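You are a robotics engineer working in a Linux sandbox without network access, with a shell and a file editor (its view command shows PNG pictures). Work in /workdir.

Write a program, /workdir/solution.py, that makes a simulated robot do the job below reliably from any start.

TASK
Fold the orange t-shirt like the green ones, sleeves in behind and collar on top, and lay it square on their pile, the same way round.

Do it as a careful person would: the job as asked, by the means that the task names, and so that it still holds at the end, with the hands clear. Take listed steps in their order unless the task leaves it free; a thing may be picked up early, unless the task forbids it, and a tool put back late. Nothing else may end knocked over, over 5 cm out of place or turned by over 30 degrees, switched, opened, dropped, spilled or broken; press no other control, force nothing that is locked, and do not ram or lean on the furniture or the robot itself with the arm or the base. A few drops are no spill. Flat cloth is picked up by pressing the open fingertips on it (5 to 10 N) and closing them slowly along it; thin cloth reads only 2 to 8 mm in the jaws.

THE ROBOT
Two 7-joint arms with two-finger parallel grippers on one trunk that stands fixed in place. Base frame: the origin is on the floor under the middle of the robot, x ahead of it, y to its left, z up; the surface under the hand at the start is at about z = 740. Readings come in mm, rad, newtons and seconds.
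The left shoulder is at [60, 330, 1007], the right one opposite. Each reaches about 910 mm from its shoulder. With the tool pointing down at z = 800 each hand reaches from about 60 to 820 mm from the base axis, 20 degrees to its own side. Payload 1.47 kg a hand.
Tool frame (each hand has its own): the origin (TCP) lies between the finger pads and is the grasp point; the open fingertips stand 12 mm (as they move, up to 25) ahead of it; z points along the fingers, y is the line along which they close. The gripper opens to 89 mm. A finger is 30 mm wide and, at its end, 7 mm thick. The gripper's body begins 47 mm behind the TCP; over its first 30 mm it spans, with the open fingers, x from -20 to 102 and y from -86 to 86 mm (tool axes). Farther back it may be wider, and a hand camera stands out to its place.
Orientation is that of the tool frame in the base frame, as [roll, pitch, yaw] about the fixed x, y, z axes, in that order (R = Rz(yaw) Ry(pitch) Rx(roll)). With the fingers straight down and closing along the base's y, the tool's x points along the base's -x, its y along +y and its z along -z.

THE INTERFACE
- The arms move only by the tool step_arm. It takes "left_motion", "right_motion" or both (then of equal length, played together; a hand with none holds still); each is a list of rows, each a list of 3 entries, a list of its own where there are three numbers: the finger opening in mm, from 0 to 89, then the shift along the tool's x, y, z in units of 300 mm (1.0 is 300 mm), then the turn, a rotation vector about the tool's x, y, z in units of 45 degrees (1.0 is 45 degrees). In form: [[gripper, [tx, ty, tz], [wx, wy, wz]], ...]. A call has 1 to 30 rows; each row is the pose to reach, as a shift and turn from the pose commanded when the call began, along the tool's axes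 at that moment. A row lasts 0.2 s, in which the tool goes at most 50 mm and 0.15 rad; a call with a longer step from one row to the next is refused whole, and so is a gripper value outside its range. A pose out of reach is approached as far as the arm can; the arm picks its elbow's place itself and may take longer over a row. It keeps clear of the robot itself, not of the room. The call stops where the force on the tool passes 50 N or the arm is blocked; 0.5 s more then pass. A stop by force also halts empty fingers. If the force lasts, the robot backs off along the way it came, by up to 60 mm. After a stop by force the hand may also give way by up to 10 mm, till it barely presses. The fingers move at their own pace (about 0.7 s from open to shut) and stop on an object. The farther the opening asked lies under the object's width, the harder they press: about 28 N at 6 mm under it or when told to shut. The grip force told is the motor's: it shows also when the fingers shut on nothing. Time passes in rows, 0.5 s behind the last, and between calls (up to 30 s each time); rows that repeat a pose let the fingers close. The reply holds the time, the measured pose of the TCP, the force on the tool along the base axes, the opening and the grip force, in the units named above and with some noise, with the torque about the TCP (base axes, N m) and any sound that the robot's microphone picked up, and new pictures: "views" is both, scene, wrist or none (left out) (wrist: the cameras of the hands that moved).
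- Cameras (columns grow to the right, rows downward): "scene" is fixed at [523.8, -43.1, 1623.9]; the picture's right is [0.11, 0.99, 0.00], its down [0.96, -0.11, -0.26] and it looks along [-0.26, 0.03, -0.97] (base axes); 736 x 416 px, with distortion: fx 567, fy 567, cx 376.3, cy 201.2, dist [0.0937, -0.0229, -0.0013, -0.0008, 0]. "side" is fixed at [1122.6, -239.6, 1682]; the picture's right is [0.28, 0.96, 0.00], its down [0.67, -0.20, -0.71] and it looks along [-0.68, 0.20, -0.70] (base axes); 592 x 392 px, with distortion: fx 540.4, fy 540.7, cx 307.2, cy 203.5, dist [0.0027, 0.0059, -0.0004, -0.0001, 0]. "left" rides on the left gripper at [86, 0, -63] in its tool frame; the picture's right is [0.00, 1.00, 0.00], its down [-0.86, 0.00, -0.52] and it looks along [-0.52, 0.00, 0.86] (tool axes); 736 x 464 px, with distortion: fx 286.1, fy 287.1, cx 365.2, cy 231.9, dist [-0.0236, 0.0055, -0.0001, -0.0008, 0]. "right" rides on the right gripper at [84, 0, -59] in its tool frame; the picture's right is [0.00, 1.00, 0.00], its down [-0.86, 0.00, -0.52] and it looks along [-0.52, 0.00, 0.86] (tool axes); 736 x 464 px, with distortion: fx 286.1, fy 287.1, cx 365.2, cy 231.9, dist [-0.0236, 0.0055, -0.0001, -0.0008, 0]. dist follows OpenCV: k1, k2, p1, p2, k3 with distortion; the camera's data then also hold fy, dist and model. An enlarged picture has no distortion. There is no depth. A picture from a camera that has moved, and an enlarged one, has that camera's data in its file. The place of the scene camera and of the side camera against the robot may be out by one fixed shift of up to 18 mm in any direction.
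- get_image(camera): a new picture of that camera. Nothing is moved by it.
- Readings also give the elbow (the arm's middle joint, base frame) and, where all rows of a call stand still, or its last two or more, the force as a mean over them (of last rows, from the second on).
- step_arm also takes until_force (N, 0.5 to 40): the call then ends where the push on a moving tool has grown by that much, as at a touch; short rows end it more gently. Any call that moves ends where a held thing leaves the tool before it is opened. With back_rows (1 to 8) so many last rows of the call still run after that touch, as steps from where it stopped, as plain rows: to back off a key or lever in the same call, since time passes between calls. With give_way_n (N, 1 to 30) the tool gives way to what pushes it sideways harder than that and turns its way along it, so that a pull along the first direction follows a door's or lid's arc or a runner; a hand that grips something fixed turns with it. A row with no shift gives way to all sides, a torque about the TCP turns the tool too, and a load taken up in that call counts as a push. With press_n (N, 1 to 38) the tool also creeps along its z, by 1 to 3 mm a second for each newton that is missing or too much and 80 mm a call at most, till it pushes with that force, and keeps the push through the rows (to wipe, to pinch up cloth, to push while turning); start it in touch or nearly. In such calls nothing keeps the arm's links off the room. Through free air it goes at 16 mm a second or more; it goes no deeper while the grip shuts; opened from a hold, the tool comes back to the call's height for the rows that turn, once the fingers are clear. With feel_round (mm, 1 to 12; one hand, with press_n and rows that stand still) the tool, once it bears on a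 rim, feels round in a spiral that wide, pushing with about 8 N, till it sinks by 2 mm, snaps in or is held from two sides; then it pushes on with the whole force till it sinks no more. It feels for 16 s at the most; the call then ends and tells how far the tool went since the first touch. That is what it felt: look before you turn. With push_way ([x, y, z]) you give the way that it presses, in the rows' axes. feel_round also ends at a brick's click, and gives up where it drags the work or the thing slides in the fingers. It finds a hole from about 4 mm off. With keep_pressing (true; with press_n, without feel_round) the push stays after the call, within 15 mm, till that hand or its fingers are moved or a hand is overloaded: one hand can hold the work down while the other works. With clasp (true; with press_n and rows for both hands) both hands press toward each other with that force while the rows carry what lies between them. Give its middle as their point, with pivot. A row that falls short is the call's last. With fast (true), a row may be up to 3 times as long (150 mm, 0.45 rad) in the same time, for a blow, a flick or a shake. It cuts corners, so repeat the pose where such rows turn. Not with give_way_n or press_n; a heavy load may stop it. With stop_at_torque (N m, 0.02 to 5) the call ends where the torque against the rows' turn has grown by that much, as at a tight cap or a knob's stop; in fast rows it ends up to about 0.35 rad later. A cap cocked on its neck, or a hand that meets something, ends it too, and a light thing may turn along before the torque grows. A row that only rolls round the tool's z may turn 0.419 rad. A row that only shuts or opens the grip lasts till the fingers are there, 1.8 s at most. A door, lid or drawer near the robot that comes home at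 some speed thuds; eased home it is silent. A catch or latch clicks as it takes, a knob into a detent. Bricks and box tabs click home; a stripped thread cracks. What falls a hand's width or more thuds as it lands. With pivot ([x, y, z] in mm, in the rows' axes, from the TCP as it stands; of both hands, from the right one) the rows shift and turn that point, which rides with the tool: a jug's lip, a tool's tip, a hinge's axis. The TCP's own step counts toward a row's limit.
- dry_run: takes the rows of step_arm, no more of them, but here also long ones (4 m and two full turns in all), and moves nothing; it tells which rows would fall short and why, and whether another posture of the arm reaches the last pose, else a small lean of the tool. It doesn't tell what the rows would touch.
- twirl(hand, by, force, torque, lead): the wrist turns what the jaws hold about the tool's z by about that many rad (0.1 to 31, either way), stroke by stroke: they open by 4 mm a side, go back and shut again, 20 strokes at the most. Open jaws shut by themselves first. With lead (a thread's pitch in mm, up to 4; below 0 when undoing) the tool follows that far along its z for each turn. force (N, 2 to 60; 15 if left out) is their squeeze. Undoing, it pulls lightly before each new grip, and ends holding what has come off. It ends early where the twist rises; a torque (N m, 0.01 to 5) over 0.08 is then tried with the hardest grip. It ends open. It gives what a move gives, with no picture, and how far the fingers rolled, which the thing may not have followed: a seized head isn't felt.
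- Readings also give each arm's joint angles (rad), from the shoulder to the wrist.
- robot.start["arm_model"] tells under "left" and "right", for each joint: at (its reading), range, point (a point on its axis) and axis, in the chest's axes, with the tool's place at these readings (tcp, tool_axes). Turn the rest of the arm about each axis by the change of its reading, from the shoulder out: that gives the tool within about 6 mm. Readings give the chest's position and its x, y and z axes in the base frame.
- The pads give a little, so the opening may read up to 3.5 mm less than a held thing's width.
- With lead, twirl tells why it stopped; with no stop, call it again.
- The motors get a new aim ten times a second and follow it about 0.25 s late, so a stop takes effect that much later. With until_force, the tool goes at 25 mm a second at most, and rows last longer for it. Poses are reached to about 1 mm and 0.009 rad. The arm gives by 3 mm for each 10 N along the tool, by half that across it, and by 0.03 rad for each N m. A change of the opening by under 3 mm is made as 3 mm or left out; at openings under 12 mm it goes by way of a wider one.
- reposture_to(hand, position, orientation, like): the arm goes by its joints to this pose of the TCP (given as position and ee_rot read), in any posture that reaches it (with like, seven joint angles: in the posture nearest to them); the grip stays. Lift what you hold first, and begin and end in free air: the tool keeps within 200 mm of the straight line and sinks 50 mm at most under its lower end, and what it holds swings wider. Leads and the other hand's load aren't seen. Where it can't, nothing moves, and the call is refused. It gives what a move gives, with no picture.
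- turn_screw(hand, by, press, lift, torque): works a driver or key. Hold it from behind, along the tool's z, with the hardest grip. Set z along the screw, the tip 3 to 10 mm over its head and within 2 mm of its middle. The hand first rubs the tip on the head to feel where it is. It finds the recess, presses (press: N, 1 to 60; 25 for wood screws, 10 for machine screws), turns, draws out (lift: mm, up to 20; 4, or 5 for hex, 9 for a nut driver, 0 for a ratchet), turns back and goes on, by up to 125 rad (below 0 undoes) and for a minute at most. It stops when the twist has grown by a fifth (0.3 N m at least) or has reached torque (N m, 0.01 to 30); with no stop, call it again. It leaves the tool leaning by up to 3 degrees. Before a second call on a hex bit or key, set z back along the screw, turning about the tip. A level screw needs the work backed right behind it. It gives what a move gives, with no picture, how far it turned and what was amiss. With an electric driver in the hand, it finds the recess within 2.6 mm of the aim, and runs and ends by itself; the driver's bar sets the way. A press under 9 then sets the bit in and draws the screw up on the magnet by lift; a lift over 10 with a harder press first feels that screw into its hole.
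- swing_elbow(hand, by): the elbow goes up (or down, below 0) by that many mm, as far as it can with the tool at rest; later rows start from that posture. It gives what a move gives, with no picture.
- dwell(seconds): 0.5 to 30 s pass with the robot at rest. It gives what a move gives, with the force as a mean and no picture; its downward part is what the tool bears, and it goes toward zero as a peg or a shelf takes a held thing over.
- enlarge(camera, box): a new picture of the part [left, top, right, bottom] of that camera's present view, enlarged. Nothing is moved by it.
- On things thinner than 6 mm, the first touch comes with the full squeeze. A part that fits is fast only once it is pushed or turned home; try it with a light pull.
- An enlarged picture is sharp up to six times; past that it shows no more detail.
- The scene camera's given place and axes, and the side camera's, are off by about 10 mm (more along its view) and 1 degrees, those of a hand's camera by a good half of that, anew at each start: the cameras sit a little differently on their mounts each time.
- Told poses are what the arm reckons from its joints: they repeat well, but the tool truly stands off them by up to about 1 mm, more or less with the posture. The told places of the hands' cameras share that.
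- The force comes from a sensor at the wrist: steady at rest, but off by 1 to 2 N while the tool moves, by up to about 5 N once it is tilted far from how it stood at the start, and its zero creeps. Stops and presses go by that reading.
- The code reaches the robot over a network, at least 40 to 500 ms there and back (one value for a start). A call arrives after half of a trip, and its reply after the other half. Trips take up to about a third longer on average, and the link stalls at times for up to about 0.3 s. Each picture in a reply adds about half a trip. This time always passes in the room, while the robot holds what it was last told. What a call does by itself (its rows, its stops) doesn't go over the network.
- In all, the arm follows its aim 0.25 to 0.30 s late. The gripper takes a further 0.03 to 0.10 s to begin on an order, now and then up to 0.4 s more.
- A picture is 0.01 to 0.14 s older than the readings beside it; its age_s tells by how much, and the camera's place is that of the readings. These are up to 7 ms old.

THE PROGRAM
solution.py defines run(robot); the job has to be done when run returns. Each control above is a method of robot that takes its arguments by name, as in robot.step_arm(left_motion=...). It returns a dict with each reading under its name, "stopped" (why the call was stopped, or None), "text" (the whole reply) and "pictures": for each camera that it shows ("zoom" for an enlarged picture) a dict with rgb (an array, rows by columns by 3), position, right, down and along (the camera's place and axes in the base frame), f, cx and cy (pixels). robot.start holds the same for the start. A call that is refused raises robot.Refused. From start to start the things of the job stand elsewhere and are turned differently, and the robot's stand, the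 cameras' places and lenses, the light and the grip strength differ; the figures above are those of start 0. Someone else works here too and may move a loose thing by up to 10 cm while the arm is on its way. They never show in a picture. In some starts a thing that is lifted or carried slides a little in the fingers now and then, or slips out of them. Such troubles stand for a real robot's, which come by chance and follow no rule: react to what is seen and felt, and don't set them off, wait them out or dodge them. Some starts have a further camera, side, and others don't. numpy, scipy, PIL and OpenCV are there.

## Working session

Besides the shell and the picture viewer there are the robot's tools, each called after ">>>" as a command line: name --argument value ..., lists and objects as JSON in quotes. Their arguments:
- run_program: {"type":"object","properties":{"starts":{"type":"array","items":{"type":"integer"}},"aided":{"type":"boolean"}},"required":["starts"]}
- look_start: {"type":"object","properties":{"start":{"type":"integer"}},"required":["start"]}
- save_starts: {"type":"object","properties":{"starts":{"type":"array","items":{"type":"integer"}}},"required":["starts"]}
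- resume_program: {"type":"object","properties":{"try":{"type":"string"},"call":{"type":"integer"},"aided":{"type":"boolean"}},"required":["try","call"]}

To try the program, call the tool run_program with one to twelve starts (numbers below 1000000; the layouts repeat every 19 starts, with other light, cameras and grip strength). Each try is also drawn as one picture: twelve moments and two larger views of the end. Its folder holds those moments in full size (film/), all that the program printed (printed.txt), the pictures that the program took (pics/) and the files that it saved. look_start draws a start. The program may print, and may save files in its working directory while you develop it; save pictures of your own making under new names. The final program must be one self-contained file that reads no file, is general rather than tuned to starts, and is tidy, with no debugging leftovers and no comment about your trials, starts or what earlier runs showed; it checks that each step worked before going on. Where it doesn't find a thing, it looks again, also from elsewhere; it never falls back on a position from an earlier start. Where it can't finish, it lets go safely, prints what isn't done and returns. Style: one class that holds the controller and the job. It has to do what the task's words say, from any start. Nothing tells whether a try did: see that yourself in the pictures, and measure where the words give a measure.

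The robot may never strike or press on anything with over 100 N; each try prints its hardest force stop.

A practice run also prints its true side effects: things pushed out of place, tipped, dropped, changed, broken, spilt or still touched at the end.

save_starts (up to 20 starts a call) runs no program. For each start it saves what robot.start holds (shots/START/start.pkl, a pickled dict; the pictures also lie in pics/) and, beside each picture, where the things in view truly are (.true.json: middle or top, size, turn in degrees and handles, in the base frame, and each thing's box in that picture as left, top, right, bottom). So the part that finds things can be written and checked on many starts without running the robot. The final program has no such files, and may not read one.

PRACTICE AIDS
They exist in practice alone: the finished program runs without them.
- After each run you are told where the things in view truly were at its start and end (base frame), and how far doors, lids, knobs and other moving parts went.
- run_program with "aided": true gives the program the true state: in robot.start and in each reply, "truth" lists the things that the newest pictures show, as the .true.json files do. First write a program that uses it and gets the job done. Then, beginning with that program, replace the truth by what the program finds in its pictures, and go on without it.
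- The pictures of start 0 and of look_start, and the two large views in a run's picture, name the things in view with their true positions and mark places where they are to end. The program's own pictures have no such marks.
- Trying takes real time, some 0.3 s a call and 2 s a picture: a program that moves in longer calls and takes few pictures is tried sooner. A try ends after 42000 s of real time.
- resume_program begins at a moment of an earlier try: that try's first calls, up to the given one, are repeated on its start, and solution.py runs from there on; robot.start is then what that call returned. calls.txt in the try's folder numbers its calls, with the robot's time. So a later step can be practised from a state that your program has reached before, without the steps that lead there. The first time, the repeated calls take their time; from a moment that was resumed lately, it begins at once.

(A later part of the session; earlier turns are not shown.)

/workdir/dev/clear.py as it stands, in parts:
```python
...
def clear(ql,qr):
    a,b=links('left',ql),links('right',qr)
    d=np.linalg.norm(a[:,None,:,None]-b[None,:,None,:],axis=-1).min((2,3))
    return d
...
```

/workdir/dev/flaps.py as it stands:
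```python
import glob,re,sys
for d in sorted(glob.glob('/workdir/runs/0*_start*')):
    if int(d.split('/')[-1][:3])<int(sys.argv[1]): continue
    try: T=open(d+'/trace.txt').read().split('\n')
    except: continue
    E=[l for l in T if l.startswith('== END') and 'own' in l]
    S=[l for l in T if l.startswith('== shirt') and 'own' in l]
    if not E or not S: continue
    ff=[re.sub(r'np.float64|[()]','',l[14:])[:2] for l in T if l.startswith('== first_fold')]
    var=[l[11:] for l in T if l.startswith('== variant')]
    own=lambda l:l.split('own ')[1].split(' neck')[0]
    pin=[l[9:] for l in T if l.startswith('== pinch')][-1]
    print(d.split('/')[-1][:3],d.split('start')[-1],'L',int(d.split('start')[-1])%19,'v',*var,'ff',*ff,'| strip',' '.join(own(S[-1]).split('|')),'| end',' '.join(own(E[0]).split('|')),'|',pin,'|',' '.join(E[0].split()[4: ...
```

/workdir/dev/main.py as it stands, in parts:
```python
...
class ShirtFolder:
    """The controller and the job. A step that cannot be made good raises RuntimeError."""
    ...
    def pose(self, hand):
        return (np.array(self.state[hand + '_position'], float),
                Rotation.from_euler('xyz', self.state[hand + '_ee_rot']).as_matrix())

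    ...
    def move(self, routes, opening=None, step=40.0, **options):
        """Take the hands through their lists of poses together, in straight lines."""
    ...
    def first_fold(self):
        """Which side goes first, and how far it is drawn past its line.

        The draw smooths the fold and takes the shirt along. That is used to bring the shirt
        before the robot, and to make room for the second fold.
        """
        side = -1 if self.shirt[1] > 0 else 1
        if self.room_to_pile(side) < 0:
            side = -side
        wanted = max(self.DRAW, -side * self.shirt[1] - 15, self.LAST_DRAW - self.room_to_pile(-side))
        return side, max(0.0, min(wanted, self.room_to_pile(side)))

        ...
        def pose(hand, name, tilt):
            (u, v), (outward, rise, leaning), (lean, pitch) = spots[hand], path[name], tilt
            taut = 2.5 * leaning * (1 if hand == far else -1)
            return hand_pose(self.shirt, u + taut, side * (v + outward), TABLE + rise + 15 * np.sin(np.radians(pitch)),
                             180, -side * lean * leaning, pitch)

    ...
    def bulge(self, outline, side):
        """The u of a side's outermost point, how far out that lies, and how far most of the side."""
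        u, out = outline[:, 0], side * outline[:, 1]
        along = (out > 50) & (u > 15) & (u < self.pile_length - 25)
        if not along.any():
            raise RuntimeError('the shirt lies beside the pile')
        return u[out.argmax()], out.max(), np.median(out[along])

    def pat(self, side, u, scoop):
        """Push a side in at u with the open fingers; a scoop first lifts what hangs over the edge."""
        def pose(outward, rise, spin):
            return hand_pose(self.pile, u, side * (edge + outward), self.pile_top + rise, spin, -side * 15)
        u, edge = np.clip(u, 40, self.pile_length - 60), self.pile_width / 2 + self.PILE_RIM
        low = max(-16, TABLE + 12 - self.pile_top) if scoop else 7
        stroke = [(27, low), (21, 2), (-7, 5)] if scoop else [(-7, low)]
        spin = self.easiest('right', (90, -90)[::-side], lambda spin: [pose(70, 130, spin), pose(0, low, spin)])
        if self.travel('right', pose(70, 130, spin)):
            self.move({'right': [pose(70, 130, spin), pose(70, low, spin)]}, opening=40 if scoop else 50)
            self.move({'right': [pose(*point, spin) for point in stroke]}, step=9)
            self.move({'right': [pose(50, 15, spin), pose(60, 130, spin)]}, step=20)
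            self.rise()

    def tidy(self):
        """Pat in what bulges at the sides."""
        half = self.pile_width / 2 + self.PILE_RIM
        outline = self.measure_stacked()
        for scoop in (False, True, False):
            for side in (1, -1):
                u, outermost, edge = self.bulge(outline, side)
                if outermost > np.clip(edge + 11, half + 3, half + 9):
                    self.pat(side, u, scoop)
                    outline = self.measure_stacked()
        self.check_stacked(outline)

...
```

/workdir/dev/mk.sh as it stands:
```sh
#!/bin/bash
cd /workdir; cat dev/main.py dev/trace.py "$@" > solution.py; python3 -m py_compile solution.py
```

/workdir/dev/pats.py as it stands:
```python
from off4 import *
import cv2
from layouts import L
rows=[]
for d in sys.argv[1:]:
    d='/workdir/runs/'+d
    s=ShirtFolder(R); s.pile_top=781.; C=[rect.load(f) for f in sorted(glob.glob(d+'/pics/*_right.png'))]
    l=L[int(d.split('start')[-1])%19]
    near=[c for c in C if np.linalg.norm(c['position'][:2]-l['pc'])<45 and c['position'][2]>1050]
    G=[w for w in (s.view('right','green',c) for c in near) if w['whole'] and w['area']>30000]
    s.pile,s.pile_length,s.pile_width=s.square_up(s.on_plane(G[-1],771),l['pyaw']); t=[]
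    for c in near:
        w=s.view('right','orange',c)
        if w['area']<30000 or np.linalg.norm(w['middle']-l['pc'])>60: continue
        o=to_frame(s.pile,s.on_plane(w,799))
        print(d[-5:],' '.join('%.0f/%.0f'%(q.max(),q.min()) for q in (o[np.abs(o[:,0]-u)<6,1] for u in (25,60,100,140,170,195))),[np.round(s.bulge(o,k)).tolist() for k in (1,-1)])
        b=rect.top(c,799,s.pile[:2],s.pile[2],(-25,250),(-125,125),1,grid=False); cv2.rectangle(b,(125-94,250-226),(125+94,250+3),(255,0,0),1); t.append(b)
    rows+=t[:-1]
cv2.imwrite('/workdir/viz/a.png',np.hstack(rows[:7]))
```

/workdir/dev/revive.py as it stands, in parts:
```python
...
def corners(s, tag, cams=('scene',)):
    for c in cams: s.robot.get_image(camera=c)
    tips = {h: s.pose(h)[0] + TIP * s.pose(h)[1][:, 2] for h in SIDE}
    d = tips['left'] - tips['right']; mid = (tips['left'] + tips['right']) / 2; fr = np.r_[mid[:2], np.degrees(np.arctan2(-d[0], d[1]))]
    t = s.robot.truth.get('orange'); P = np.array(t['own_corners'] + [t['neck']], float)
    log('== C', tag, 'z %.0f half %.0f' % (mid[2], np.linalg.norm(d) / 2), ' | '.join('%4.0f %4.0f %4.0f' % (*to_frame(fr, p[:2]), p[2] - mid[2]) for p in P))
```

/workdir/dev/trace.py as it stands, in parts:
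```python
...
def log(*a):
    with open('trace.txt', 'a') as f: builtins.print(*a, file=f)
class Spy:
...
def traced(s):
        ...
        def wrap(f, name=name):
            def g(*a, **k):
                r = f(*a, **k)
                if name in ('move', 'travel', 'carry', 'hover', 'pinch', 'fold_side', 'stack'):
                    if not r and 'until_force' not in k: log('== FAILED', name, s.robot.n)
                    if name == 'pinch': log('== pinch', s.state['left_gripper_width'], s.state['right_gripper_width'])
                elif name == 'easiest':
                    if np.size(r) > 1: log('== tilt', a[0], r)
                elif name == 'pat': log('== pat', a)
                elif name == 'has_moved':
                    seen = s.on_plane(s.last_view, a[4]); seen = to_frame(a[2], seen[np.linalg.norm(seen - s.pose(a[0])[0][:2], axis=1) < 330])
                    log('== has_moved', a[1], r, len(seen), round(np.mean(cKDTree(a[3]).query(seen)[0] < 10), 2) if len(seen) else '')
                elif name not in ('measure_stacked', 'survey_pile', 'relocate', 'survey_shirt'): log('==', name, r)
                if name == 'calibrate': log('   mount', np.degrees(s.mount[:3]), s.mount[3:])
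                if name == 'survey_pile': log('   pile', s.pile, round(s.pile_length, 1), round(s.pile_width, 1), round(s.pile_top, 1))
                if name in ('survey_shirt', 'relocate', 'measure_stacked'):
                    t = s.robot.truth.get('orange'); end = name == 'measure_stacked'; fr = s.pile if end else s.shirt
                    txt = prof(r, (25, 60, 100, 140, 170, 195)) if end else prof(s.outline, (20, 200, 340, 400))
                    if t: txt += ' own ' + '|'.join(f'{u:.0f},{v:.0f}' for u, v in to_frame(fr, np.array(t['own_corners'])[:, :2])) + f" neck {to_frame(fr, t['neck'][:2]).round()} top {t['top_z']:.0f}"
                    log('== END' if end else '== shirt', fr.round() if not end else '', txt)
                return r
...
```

```bash
cd /workdir/dev; python3 - <<'E'
s=open('main.py').read()
def rep(a,b):
    global s
    assert s.count(a)==1,a
    s=s.replace(a,b)
rep("side = -1 if self.shirt[1] > 0 else 1","side = -1 if self.shirt[1] > -100 else 1")
rep('''        """The u of a side's outermost point, how far out that lies, and how far most of the side."""''',
    '''        """The u of a side's outermost points, how far out they lie, and how far most of the side."""''')
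rep("return u[out.argmax()], out.max(), np.median(out[along])","return u[out > out.max() - 6], out.max(), np.median(out[along])")
rep('''    def pat(self, side, u, scoop):
        """Push a side in at u with the open fingers; a scoop first lifts what hangs over the edge."""''',
'''    def pat(self, side, stretch, scoop):
        """Push a stretch of a side in with both fingers; a scoop first lifts what hangs over the edge."""''')
rep("""        u, edge = np.clip(u, 40, self.pile_length - 60), self.pile_width / 2 + self.PILE_RIM
""","""        opening = np.clip(np.ptp(stretch) - 12, 12, 40 if scoop else 50)
        u = np.clip((stretch.min() + stretch.max()) / 2, 15 + opening / 2, self.pile_length - 35 - opening / 2)
        edge = self.pile_width / 2 + self.PILE_RIM
""")
rep("opening=40 if scoop else 50)\n            self.move({'right': [pose(*point","opening=opening)\n            self.move({'right': [pose(*point")
rep("""                u, outermost, edge = self.bulge(outline, side)
""","""                stretch, outermost, edge = self.bulge(outline, side)
""")
rep("self.pat(side, u, scoop)","self.pat(side, stretch, scoop)")
open('main.py','w').write(s)
t=open('trace.py').read()
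t=t.replace("log('== pat', a)","log('== pat', a[0], round(a[1].min()), round(a[1].max()), a[2])")
open('trace.py','w').write(t)
p=open('pats.py').read().replace("[np.round(s.bulge(o,k)).tolist() for k in (1,-1)]","[np.round([b[0].min(),b[0].max(),*b[1:]]).tolist() for b in (s.bulge(o,k) for k in (1,-1))]")
open('pats.py','w').write(p)
E
cat > t12.py <<'E'
def run(robot):
    s = traced(ShirtFolder(Spy(robot))); log('== variant', 0)
    ca = s.carry; st = s.stack; inside = []
    def carry(routes, step):
        r = ca(routes, step)
        if inside:
            inside.append(1)
            if len(inside) == 3: corners(s, 'hang', ('left',))
        return r
    def stack():
        inside[:] = [1]; r = st(); inside.clear(); return r
    s.carry, s.stack = carry, stack
    s.run()
E
python3 pats.py 029_start80009 029_start80014 029_start80015 029_start80017 029_start80018 028_start70315 | cut -c1-170; ./mk.sh dev/revive.py dev/t12.py; python3 -c "print([(n,n%19) for n in range(90003,90022)])"
```

```text
80009 89/-88 94/-99 100/-110 106/-117 109/-114 107/-92 [[124.0, 211.0, 109.0, 101.0], [111.0, 168.0, 118.0, 102.0]]
80009 89/-88 93/-99 97/-110 96/-116 103/-114 101/-92 [[155.0, 206.0, 103.0, 96.0], [109.0, 170.0, 116.0, 103.0]]
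80009 90/-89 93/-98 96/-103 96/-116 103/-117 101/-89 [[107.0, 205.0, 103.0, 96.0], [131.0, 171.0, 117.0, 100.0]]
80009 89/-87 94/-98 97/-103 96/-104 103/-110 101/-88 [[115.0, 205.0, 103.0, 96.0], [120.0, 169.0, 110.0, 98.0]]
80009 89/-88 93/-97 97/-103 95/-102 103/-113 101/-85 [[109.0, 204.0, 103.0, 96.0], [161.0, 172.0, 113.0, 97.0]]
80009 89/-88 93/-97 97/-103 95/-102 103/-113 100/-85 [[114.0, 204.0, 103.0, 96.0], [161.0, 172.0, 113.0, 97.0]]
80014 81/-88 84/-93 89/-95 97/-107 102/-95 98/-94 [[141.0, 194.0, 102.0, 89.0], [120.0, 151.0, 108.0, 94.0]]
80014 82/-88 84/-92 87/-96 91/-108 93/-95 89/-95 [[106.0, 204.0, 93.0, 87.0], [120.0, 150.0, 108.0, 94.0]]
80014 81/-88 83/-91 87/-92 90/-106 94/-86 90/-92 [[108.0, 204.0, 94.0, 86.0], [121.0, 150.0, 106.0, 91.0]]
80014 81/-88 84/-91 88/-92 91/-105 93/-88 89/-92 [[105.0, 203.0, 93.0, 87.0], [128.0, 144.0, 105.0, 91.0]]
80014 81/-88 84/-91 87/-91 90/-105 94/-87 90/-91 [[115.0, 200.0, 94.0, 87.0], [126.0, 142.0, 105.0, 90.0]]
80014 81/-88 84/-91 88/-90 90/-104 94/-87 89/-91 [[110.0, 200.0, 94.0, 87.0], [126.0, 144.0, 104.0, 90.0]]
80015 86/-86 90/-88 95/-89 101/-97 102/-101 98/-103 [[122.0, 194.0, 103.0, 95.0], [145.0, 195.0, 103.0, 89.0]]
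80015 86/-86 90/-88 92/-88 95/-96 97/-101 93/-102 [[91.0, 196.0, 97.0, 92.0], [148.0, 196.0, 102.0, 88.0]]
80015 86/-87 89/-88 92/-88 95/-86 97/-94 94/-95 [[94.0, 197.0, 97.0, 92.0], [159.0, 196.0, 96.0, 87.0]]
80015 86/-87 89/-89 92/-88 95/-86 97/-94 94/-95 [[94.0, 197.0, 97.0, 92.0], [161.0, 196.0, 95.0, 87.0]]
80017 82/-89 84/-90 89/-90 96/-93 100/-94 102/-90 [[145.0, 204.0, 102.0, 89.0], [4.0, 197.0, 94.0, 90.0]]
80017 81/-89 83/-90 85/-91 88/-94 92/-94 88/-91 [[109.0, 202.0, 92.0, 85.0], [3.0, 198.0, 95.0, 91.0]]
80017 81/-90 84/-91 85/-91 87/-94 92/-94 87/-91 [[112.0, 201.0, 92.0, 85.0], [2.0, 196.0, 94.0, 91.0]]
80018 87/-86 87/-87 96/-87 102/-87 103/-88 102/-85 [[120.0, 204.0, 104.0, 96.0], [-0.0, 209.0, 88.0, 86.0]]
80018 87/-86 87/-86 92/-87 93/-88 94/-87 90/-84 [[76.0, 204.0, 94.0, 90.0], [1.0, 200.0, 88.0, 86.0]]
80018 87/-86 87/-86 92/-87 92/-88 94/-88 90/-86 [[74.0, 199.0, 94.0, 90.0], [0.0, 203.0, 89.0, 86.0]]
70315 83/-87 90/-92 93/-100 100/-106 103/-105 105/-105 [[141.0, 208.0, 105.0, 93.0], [111.0, 200.0, 106.0, 97.0]]
70315 83/-87 89/-92 91/-99 93/-105 97/-106 95/-106 [[136.0, 212.0, 97.0, 91.0], [122.0, 200.0, 107.0, 98.0]]
70315 82/-87 88/53 90/-13 92/-95 96/-101 95/-102 [[129.0, 213.0, 96.0, 89.0], [157.0, 193.0, 104.0, 83.0]]
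70315 83/-87 89/-88 91/-91 93/-93 98/-97 95/-97 [[133.0, 212.0, 98.0, 90.0], [100.0, 198.0, 97.0, 82.0]]
70315 83/-87 89/-90 91/-90 93/-85 97/-89 95/-87 [[133.0, 212.0, 97.0, 91.0], [25.0, 195.0, 91.0, 87.0]]
70315 83/-87 89/-90 91/-89 93/-84 97/-89 95/-87 [[133.0, 213.0, 97.0, 90.0], [27.0, 195.0, 91.0, 87.0]]
[(90003, 0), (90004, 1), (90005, 2), (90006, 3), (90007, 4), (90008, 5), (90009, 6), (90010, 7), (90011, 8), (90012, 9), (90013, 10), (90014, 11), (90015, 12), (90016, 13), (90017, 14), (90018, 15), (90019, 16), (90020, 17), (90021, 18)]
```

>>> run_program --starts '[90008,90027,90046,90065,90009,90028,90047,90003,90022,90006,90025,90018]' --aided true

```text
start 90008: the program ran to its end; ended at 160 s after 78 calls; force stops 0; side effects: none; picture: runs/033_start90008/film.png
truly, at the start (base frame, mm): orange t-shirt middle [469.0, 1.0, 742.0], its own corners (two of the hem, then the upper outer ends) [[222.0, 143.0, 742.0], [256.0, -188.0, 742.0], [609.0, -239.0, 743.0], [558.0, 263.0, 743.0]], the middle of its top edge [671.0, 21.0, 742.0], 100% lying open; folded green t-shirt middle [442.0, -404.0, 771.0], turned -104.0 degrees; folded green t-shirt middle [452.0, -405.0, 750.0], turned -107.0 degrees
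truly, at the end (base frame, mm): orange t-shirt middle [429.0, -401.0, 798.0], its own corners (two of the hem, then the upper outer ends) [[499.0, -399.0, 789.0], [491.0, -449.0, 791.0], [482.0, -403.0, 800.0], [481.0, -453.0, 800.0]], the middle of its top edge [546.0, -422.0, 783.0], 27% lying open; folded green t-shirt middle [442.0, -404.0, 771.0], turned -104.0 degrees; folded green t-shirt middle [452.0, -405.0, 750.0], turned -107.0 degrees
The orange shirt lies folded on the pile.

start 90027: the program ran to its end; ended at 183 s after 85 calls; force stops 0; side effects: none; picture: runs/033_start90027/film.png
truly, at the start (base frame, mm): orange t-shirt middle [469.0, 1.0, 742.0], its own corners (two of the hem, then the upper outer ends) [[222.0, 143.0, 742.0], [256.0, -188.0, 742.0], [609.0, -239.0, 743.0], [558.0, 263.0, 743.0]], the middle of its top edge [671.0, 21.0, 742.0], 100% lying open; folded green t-shirt middle [442.0, -404.0, 771.0], turned -104.0 degrees; folded green t-shirt middle [452.0, -405.0, 750.0], turned -107.0 degrees
truly, at the end (base frame, mm): orange t-shirt middle [435.0, -399.0, 799.0], its own corners (two of the hem, then the upper outer ends) [[489.0, -381.0, 785.0], [501.0, -428.0, 783.0], [482.0, -384.0, 787.0], [497.0, -451.0, 800.0]], the middle of its top edge [549.0, -422.0, 783.0], 28% lying open; folded green t-shirt middle [442.0, -404.0, 771.0], turned -104.0 degrees; folded green t-shirt middle [452.0, -405.0, 750.0], turned -107.0 degrees
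The orange shirt lies folded on the pile.

start 90046: the program ran to its end; ended at 180 s after 85 calls; force stops 0; side effects: none; picture: runs/033_start90046/film.png
truly, at the start (base frame, mm): orange t-shirt middle [469.0, 1.0, 742.0], its own corners (two of the hem, then the upper outer ends) [[222.0, 143.0, 742.0], [256.0, -188.0, 742.0], [609.0, -239.0, 743.0], [558.0, 263.0, 743.0]], the middle of its top edge [671.0, 21.0, 742.0], 100% lying open; folded green t-shirt middle [442.0, -404.0, 771.0], turned -104.0 degrees; folded green t-shirt middle [452.0, -405.0, 750.0], turned -107.0 degrees
truly, at the end (base frame, mm): orange t-shirt middle [434.0, -400.0, 797.0], its own corners (two of the hem, then the upper outer ends) [[518.0, -383.0, 789.0], [506.0, -428.0, 786.0], [486.0, -376.0, 796.0], [508.0, -429.0, 793.0]], the middle of its top edge [546.0, -428.0, 783.0], 28% lying open; folded green t-shirt middle [442.0, -404.0, 771.0], turned -104.0 degrees; folded green t-shirt middle [452.0, -405.0, 750.0], turned -107.0 degrees
The orange shirt lies folded on the pile.

start 90065: the program ran to its end; ended at 196 s after 92 calls; force stops 0; side effects: none; picture: runs/033_start90065/film.png
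truly, at the start (base frame, mm): orange t-shirt middle [469.0, 1.0, 742.0], its own corners (two of the hem, then the upper outer ends) [[222.0, 143.0, 742.0], [256.0, -188.0, 742.0], [609.0, -239.0, 743.0], [558.0, 263.0, 743.0]], the middle of its top edge [671.0, 21.0, 742.0], 100% lying open; folded green t-shirt middle [442.0, -404.0, 771.0], turned -104.0 degrees; folded green t-shirt middle [452.0, -405.0, 750.0], turned -107.0 degrees
truly, at the end (base frame, mm): orange t-shirt middle [435.0, -403.0, 797.0], its own corners (two of the hem, then the upper outer ends) [[494.0, -394.0, 786.0], [507.0, -482.0, 786.0], [502.0, -390.0, 795.0], [509.0, -433.0, 787.0]], the middle of its top edge [546.0, -423.0, 783.0], 28% lying open; folded green t-shirt middle [442.0, -404.0, 771.0], turned -104.0 degrees; folded green t-shirt middle [452.0, -405.0, 750.0], turned -107.0 degrees
The orange shirt lies folded on the pile.

start 90009: the program ran to its end; ended at 182 s after 83 calls; force stops 0; side effects: none; picture: runs/033_start90009/film.png
truly, at the start (base frame, mm): orange t-shirt middle [481.0, 5.0, 742.0], its own corners (two of the hem, then the upper outer ends) [[224.0, 129.0, 742.0], [282.0, -199.0, 742.0], [638.0, -223.0, 743.0], [549.0, 274.0, 743.0]], the middle of its top edge [681.0, 41.0, 742.0], 100% lying open; folded green t-shirt middle [376.0, -467.0, 771.0], turned -87.0 degrees; folded green t-shirt middle [387.0, -461.0, 750.0], turned -90.0 degrees
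truly, at the end (base frame, mm): orange t-shirt middle [369.0, -468.0, 798.0], its own corners (two of the hem, then the upper outer ends) [[435.0, -442.0, 789.0], [469.0, -517.0, 786.0], [410.0, -431.0, 809.0], [444.0, -483.0, 801.0]], the middle of its top edge [479.0, -462.0, 783.0], 28% lying open; folded green t-shirt middle [376.0, -467.0, 771.0], turned -87.0 degrees; folded green t-shirt middle [387.0, -462.0, 750.0], turned -90.0 degrees
The orange shirt lies folded on the pile.

start 90028: the program ran to its end; ended at 199 s after 94 calls; force stops 0; side effects: none; picture: runs/033_start90028/film.png
truly, at the start (base frame, mm): orange t-shirt middle [481.0, 5.0, 742.0], its own corners (two of the hem, then the upper outer ends) [[224.0, 129.0, 742.0], [282.0, -199.0, 742.0], [638.0, -223.0, 743.0], [549.0, 274.0, 743.0]], the middle of its top edge [681.0, 41.0, 742.0], 100% lying open; folded green t-shirt middle [376.0, -467.0, 771.0], turned -87.0 degrees; folded green t-shirt middle [387.0, -461.0, 750.0], turned -90.0 degrees
truly, at the end (base frame, mm): orange t-shirt middle [368.0, -466.0, 797.0], its own corners (two of the hem, then the upper outer ends) [[437.0, -438.0, 785.0], [447.0, -478.0, 784.0], [419.0, -409.0, 795.0], [452.0, -484.0, 796.0]], the middle of its top edge [484.0, -460.0, 783.0], 27% lying open; folded green t-shirt middle [376.0, -467.0, 771.0], turned -87.0 degrees; folded green t-shirt middle [387.0, -462.0, 750.0], turned -90.0 degrees
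The orange shirt lies folded on the pile.

start 90047: the program ran to its end; ended at 204 s after 89 calls; force stops 0; side effects: none; picture: runs/033_start90047/film.png
truly, at the start (base frame, mm): orange t-shirt middle [481.0, 5.0, 742.0], its own corners (two of the hem, then the upper outer ends) [[224.0, 129.0, 742.0], [282.0, -199.0, 742.0], [638.0, -223.0, 743.0], [549.0, 274.0, 743.0]], the middle of its top edge [681.0, 41.0, 742.0], 100% lying open; folded green t-shirt middle [376.0, -467.0, 771.0], turned -87.0 degrees; folded green t-shirt middle [387.0, -461.0, 750.0], turned -90.0 degrees
truly, at the end (base frame, mm): orange t-shirt middle [366.0, -469.0, 797.0], its own corners (two of the hem, then the upper outer ends) [[423.0, -433.0, 783.0], [449.0, -506.0, 784.0], [416.0, -444.0, 800.0], [441.0, -496.0, 798.0]], the middle of its top edge [481.0, -451.0, 783.0], 28% lying open; folded green t-shirt middle [376.0, -467.0, 771.0], turned -87.0 degrees; folded green t-shirt middle [387.0, -462.0, 750.0], turned -90.0 degrees
The orange shirt lies folded on the pile.

start 90003: the program ran to its end; ended at 182 s after 78 calls; force stops 0; side effects: none; picture: runs/033_start90003/film.png
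truly, at the start (base frame, mm): orange t-shirt middle [495.0, -47.0, 742.0], its own corners (two of the hem, then the upper outer ends) [[257.0, 111.0, 742.0], [270.0, -222.0, 742.0], [620.0, -294.0, 743.0], [600.0, 210.0, 743.0]], the middle of its top edge [698.0, -39.0, 742.0], 100% lying open; folded green t-shirt middle [347.0, -464.0, 771.0], turned -89.0 degrees; folded green t-shirt middle [357.0, -460.0, 750.0], turned -92.0 degrees
truly, at the end (base frame, mm): orange t-shirt middle [339.0, -465.0, 798.0], its own corners (two of the hem, then the upper outer ends) [[411.0, -423.0, 786.0], [421.0, -490.0, 783.0], [385.0, -449.0, 791.0], [416.0, -480.0, 799.0]], the middle of its top edge [454.0, -460.0, 783.0], 28% lying open; folded green t-shirt middle [347.0, -464.0, 771.0], turned -89.0 degrees; folded green t-shirt middle [357.0, -460.0, 750.0], turned -92.0 degrees
The orange shirt lies folded on the pile.

start 90022: the program ran to its end; ended at 171 s after 76 calls; force stops 0; side effects: none; picture: runs/033_start90022/film.png
truly, at the start (base frame, mm): orange t-shirt middle [495.0, -47.0, 742.0], its own corners (two of the hem, then the upper outer ends) [[257.0, 111.0, 742.0], [270.0, -222.0, 742.0], [620.0, -294.0, 743.0], [600.0, 210.0, 743.0]], the middle of its top edge [698.0, -39.0, 742.0], 100% lying open; folded green t-shirt middle [347.0, -464.0, 771.0], turned -89.0 degrees; folded green t-shirt middle [357.0, -460.0, 750.0], turned -92.0 degrees
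truly, at the end (base frame, mm): orange t-shirt middle [335.0, -462.0, 796.0], its own corners (two of the hem, then the upper outer ends) [[397.0, -414.0, 783.0], [423.0, -487.0, 787.0], [384.0, -416.0, 802.0], [404.0, -494.0, 803.0]], the middle of its top edge [453.0, -455.0, 783.0], 29% lying open; folded green t-shirt middle [347.0, -464.0, 771.0], turned -89.0 degrees; folded green t-shirt middle [357.0, -460.0, 750.0], turned -92.0 degrees
The orange shirt lies folded on the pile.

start 90006: the program ran to its end; ended at 172 s after 78 calls; force stops 0; side effects: none; picture: runs/033_start90006/film.png
truly, at the start (base frame, mm): orange t-shirt middle [460.0, -63.0, 742.0], its own corners (two of the hem, then the upper outer ends) [[222.0, 94.0, 742.0], [236.0, -239.0, 742.0], [586.0, -310.0, 743.0], [564.0, 195.0, 743.0]], the middle of its top edge [663.0, -54.0, 742.0], 100% lying open; folded green t-shirt middle [417.0, -433.0, 771.0], turned -109.0 degrees; folded green t-shirt middle [426.0, -431.0, 750.0], turned -112.0 degrees
truly, at the end (base frame, mm): orange t-shirt middle [407.0, -430.0, 797.0], its own corners (two of the hem, then the upper outer ends) [[470.0, -424.0, 792.0], [483.0, -459.0, 786.0], [470.0, -403.0, 792.0], [464.0, -495.0, 803.0]], the middle of its top edge [519.0, -464.0, 783.0], 27% lying open; folded green t-shirt middle [417.0, -433.0, 771.0], turned -109.0 degrees; folded green t-shirt middle [426.0, -431.0, 750.0], turned -112.0 degrees
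The orange shirt lies folded on the pile.

start 90025: the program ran to its end; ended at 175 s after 78 calls; force stops 0; side effects: none; picture: runs/033_start90025/film.png
truly, at the start (base frame, mm): orange t-shirt middle [460.0, -63.0, 742.0], its own corners (two of the hem, then the upper outer ends) [[222.0, 94.0, 742.0], [236.0, -239.0, 742.0], [586.0, -310.0, 743.0], [564.0, 195.0, 743.0]], the middle of its top edge [663.0, -54.0, 742.0], 100% lying open; folded green t-shirt middle [417.0, -433.0, 771.0], turned -109.0 degrees; folded green t-shirt middle [426.0, -431.0, 750.0], turned -112.0 degrees
truly, at the end (base frame, mm): orange t-shirt middle [407.0, -432.0, 797.0], its own corners (two of the hem, then the upper outer ends) [[482.0, -427.0, 783.0], [461.0, -478.0, 795.0], [464.0, -446.0, 798.0], [463.0, -489.0, 802.0]], the middle of its top edge [516.0, -464.0, 789.0], 27% lying open; folded green t-shirt middle [417.0, -433.0, 771.0], turned -109.0 degrees; folded green t-shirt middle [426.0, -431.0, 750.0], turned -112.0 degrees
The orange shirt lies folded on the pile.

start 90018: the program ran to its end; ended at 192 s after 93 calls; force stops 0; side effects: none; picture: runs/033_start90018/film.png
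truly, at the start (base frame, mm): orange t-shirt middle [472.0, -11.0, 742.0], its own corners (two of the hem, then the upper outer ends) [[225.0, 131.0, 742.0], [259.0, -200.0, 742.0], [612.0, -251.0, 743.0], [561.0, 251.0, 743.0]], the middle of its top edge [674.0, 9.0, 742.0], 100% lying open; folded green t-shirt middle [418.0, -399.0, 771.0], turned -55.0 degrees; folded green t-shirt middle [422.0, -394.0, 750.0], turned -57.0 degrees
truly, at the end (base frame, mm): orange t-shirt middle [409.0, -404.0, 798.0], its own corners (two of the hem, then the upper outer ends) [[449.0, -337.0, 799.0], [489.0, -369.0, 788.0], [422.0, -339.0, 791.0], [489.0, -380.0, 799.0]], the middle of its top edge [509.0, -344.0, 783.0], 28% lying open; folded green t-shirt middle [418.0, -399.0, 771.0], turned -55.0 degrees; folded green t-shirt middle [422.0, -394.0, 750.0], turned -57.0 degrees
The orange shirt lies folded on the pile.
```

```bash
cd /workdir/dev; python3 flaps.py 33; grep -H '== C\|== pat\|FAILED\|REFUSED' ../runs/033*/trace.txt | cut -c18-170; python3 verify.py 033
```

```text
033 90003 L 0 v 0 ff -1 | strip 4,21 4,-19 343,37 345,-53 | end 179,37 186,-30 151,12 181,-20 | 7.8 7.8 | 89/-92 97/-92 99/-95 99/-97
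033 90006 L 3 v 0 ff -1 | strip 3,19 7,-9 336,66 343,-44 | end 160,24 183,-6 154,44 176,-46 | 6.8 7.6 | 87/-88 94/-90 96/-89 97/-91
033 90008 L 5 v 0 ff -1 | strip 7,35 5,-19 353,3 346,-44 | end 167,17 170,-33 151,10 161,-39 | 7.7 8.0 | 91/-88 95/-91 96/-91 95/-89
033 90009 L 6 v 0 ff -1 | strip 4,32 2,-16 343,71 347,-48 | end 174,20 202,-58 150,33 180,-22 | 6.7 6.4 | 92/-95 98/-95 100/-95 100/-95
033 90018 L 15 v 0 ff -1 | strip 1,26 5,-16 337,71 341,-44 | end 174,33 187,-19 151,46 181,-27 | 6.8 8.4 | 88/-84 98/-87 104/-89 104/-93
033 90022 L 0 v 0 ff -1 | strip 3,27 4,-22 342,72 344,-58 | end 166,46 189,-28 153,45 170,-34 | 7.2 8.0 | 96/-92 103/-92 103/-92 101/-91
033 90025 L 3 v 0 ff -1 | strip 6,21 5,-19 349,-13 343,-44 | end 172,26 167,-29 160,2 172,-39 | 7.6 7.6 | 89/-90 95/-89 98/-90 99/-88
033 90027 L 5 v 0 ff -1 | strip 5,28 3,-18 346,70 346,-46 | end 151,36 173,-10 145,31 174,-33 | 7.6 7.6 | 96/-88 104/-90 103/-93 102/-97
033 90028 L 6 v 0 ff -1 | strip 4,19 7,-8 350,78 345,-55 | end 175,27 182,-15 159,57 188,-21 | 7.2 7.9 | 92/-85 101/-86 104/-88 103/-88
033 90046 L 5 v 0 ff -1 | strip 4,29 4,-21 344,71 348,-47 | end 182,39 181,-9 150,38 183,-9 | 6.7 8.0 | 94/-91 103/-92 108/-93 109/-96
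033 90047 L 6 v 0 ff -1 | strip 5,15 3,-22 343,-3 346,-51 | end 162,30 183,-45 154,20 176,-34 | 7.9 7.6 | 93/-93 99/-98 102/-98 104/-96
033 90065 L 5 v 0 ff -1 | strip 9,20 6,-21 354,10 354,-54 | end 163,23 195,-62 171,26 186,-13 | 6.8 7.9 | 97/-92 103/-97 104/-99 102/-97
90003/trace.txt:== C hang z 1033 half 39  -16   41 -196 |    1  -32 -197 |  -25   18 -153 |   25  -45 -156 |   27  -13 -210
90006/trace.txt:== C hang z 1034 half 37  -32   28 -195 |   -7   -2 -197 |   -7   43 -154 |   11  -44 -150 |   36   -2 -207
90008/trace.txt:== C hang z 1033 half 40  -13   26 -190 |  -15  -24 -194 |   -3    1 -146 |   12  -44 -138 |   31   -3 -206
90009/trace.txt:== FAILED move 34
90009/trace.txt:== FAILED move 35
90009/trace.txt:== FAILED move 37
90009/trace.txt:== C hang z 1034 half 41  -26   38 -197 |  -11  -74 -208 |   -8   42 -153 |   18  -29 -160 |   31   -3 -206
90018/trace.txt:== C hang z 1035 half 38  -24   39 -197 |   -8  -23 -198 |   -5   54 -151 |   13  -28 -164 |   20   -6 -209
90018/trace.txt:   REFUSED reposture_to it found no way there; nothing moved
90018/trace.txt:== pat 1 149 197 False
90018/trace.txt:== pat 1 171 195 True
90022/trace.txt:== C hang z 1036 half 41  -12   44 -191 |   -7  -26 -198 |   -3   47 -151 |   16  -45 -150 |   29   -2 -208
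90025/trace.txt:== C hang z 1035 half 37  -16   27 -193 |  -14  -24 -194 |    5   -8 -150 |   19  -36 -156 |   50   -6 -202
90027/trace.txt:== C hang z 1035 half 41  -25   27 -191 |   -9  -20 -200 |   -5   33 -155 |   13  -47 -150 |   34   -4 -204
90027/trace.txt:== pat 1 118 205 False
90028/trace.txt:== FAILED move 32
90028/trace.txt:== FAILED move 33
90028/trace.txt:== FAILED move 34
90028/trace.txt:== C hang z 1035 half 37  -21   38 -197 |  -11  -21 -196 |    3   54 -152 |    8  -31 -167 |   35   -3 -206
90028/trace.txt:== pat 1 133 202 False
90028/trace.txt:== pat 1 160 197 True
90046/trace.txt:== C hang z 1034 half 41  -21   44 -197 |    1  -20 -197 |  -12   35 -152 |   21  -21 -166 |   32  -13 -206
90046/trace.txt:== pat 1 149 208 False
90047/trace.txt:== FAILED move 34
90047/trace.txt:== FAILED move 35
90047/trace.txt:== FAILED move 36
90047/trace.txt:== C hang z 1034 half 39  -14   30 -194 |  -21  -47 -198 |    5    8 -143 |    8  -41 -158 |   26   -1 -205
90047/trace.txt:== pat 1 138 209 False
90065/trace.txt:== C hang z 1035 half 38  -14   34 -187 |   -4  -55 -200 |  -10   15 -164 |    7  -25 -178 |   26   -8 -212
90065/trace.txt:== pat 1 110 196 False
90065/trace.txt:== pat 1 147 195 True
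033_start90003 size 192x229 edges near -2 far 2 left 3 right 1 stick 10 6 collar -3 w99 The orange shirt lies folded on the pile.
033_start90006 size 185x232 edges near 3 far -0 left 1 right -5 stick 9 3 collar -0 w100 The orange shirt lies folded on the pile.
033_start90008 size 187x233 edges near 0 far 3 left 1 right -3 stick 6 5 collar 6 w98 The orange shirt lies folded on the pile.
033_start90009 size 194x225 edges near -5 far 1 left 5 right 0 stick 7 2 collar -5 w101 The orange shirt lies folded on the pile.
033_start90018 size 186x231 edges near 1 far 1 left -3 right -0 stick 6 9 collar -7 w99 The orange shirt lies folded on the pile.
033_start90022 size 194x235 edges near 3 far 3 left 8 right -3 stick 7 1 collar 3 w104 The orange shirt lies folded on the pile.
033_start90025 size 190x229 edges near 1 far -0 left 5 right -4 stick 11 2 collar 0 w90 The orange shirt lies folded on the pile.
033_start90027 size 193x233 edges near -1 far 5 left 2 right 2 stick 5 9 collar 6 w99 The orange shirt lies folded on the pile.
033_start90028 size 185x231 edges near -2 far 4 left 2 right -7 stick 7 4 collar -2 w99 The orange shirt lies folded on the pile.
033_start90046 size 195x231 edges near 0 far 1 left 6 right 0 stick 10 5 collar -1 w100 The orange shirt lies folded on the pile.
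033_start90047 size 188x232 edges near -1 far 4 left -4 right 3 stick 3 5 collar 7 w97 The orange shirt lies folded on the pile.
033_start90065 size 195x234 edges near 1 far 4 left 1 right 5 stick 6 8 collar 5 w102 The orange shirt lies folded on the pile.
```

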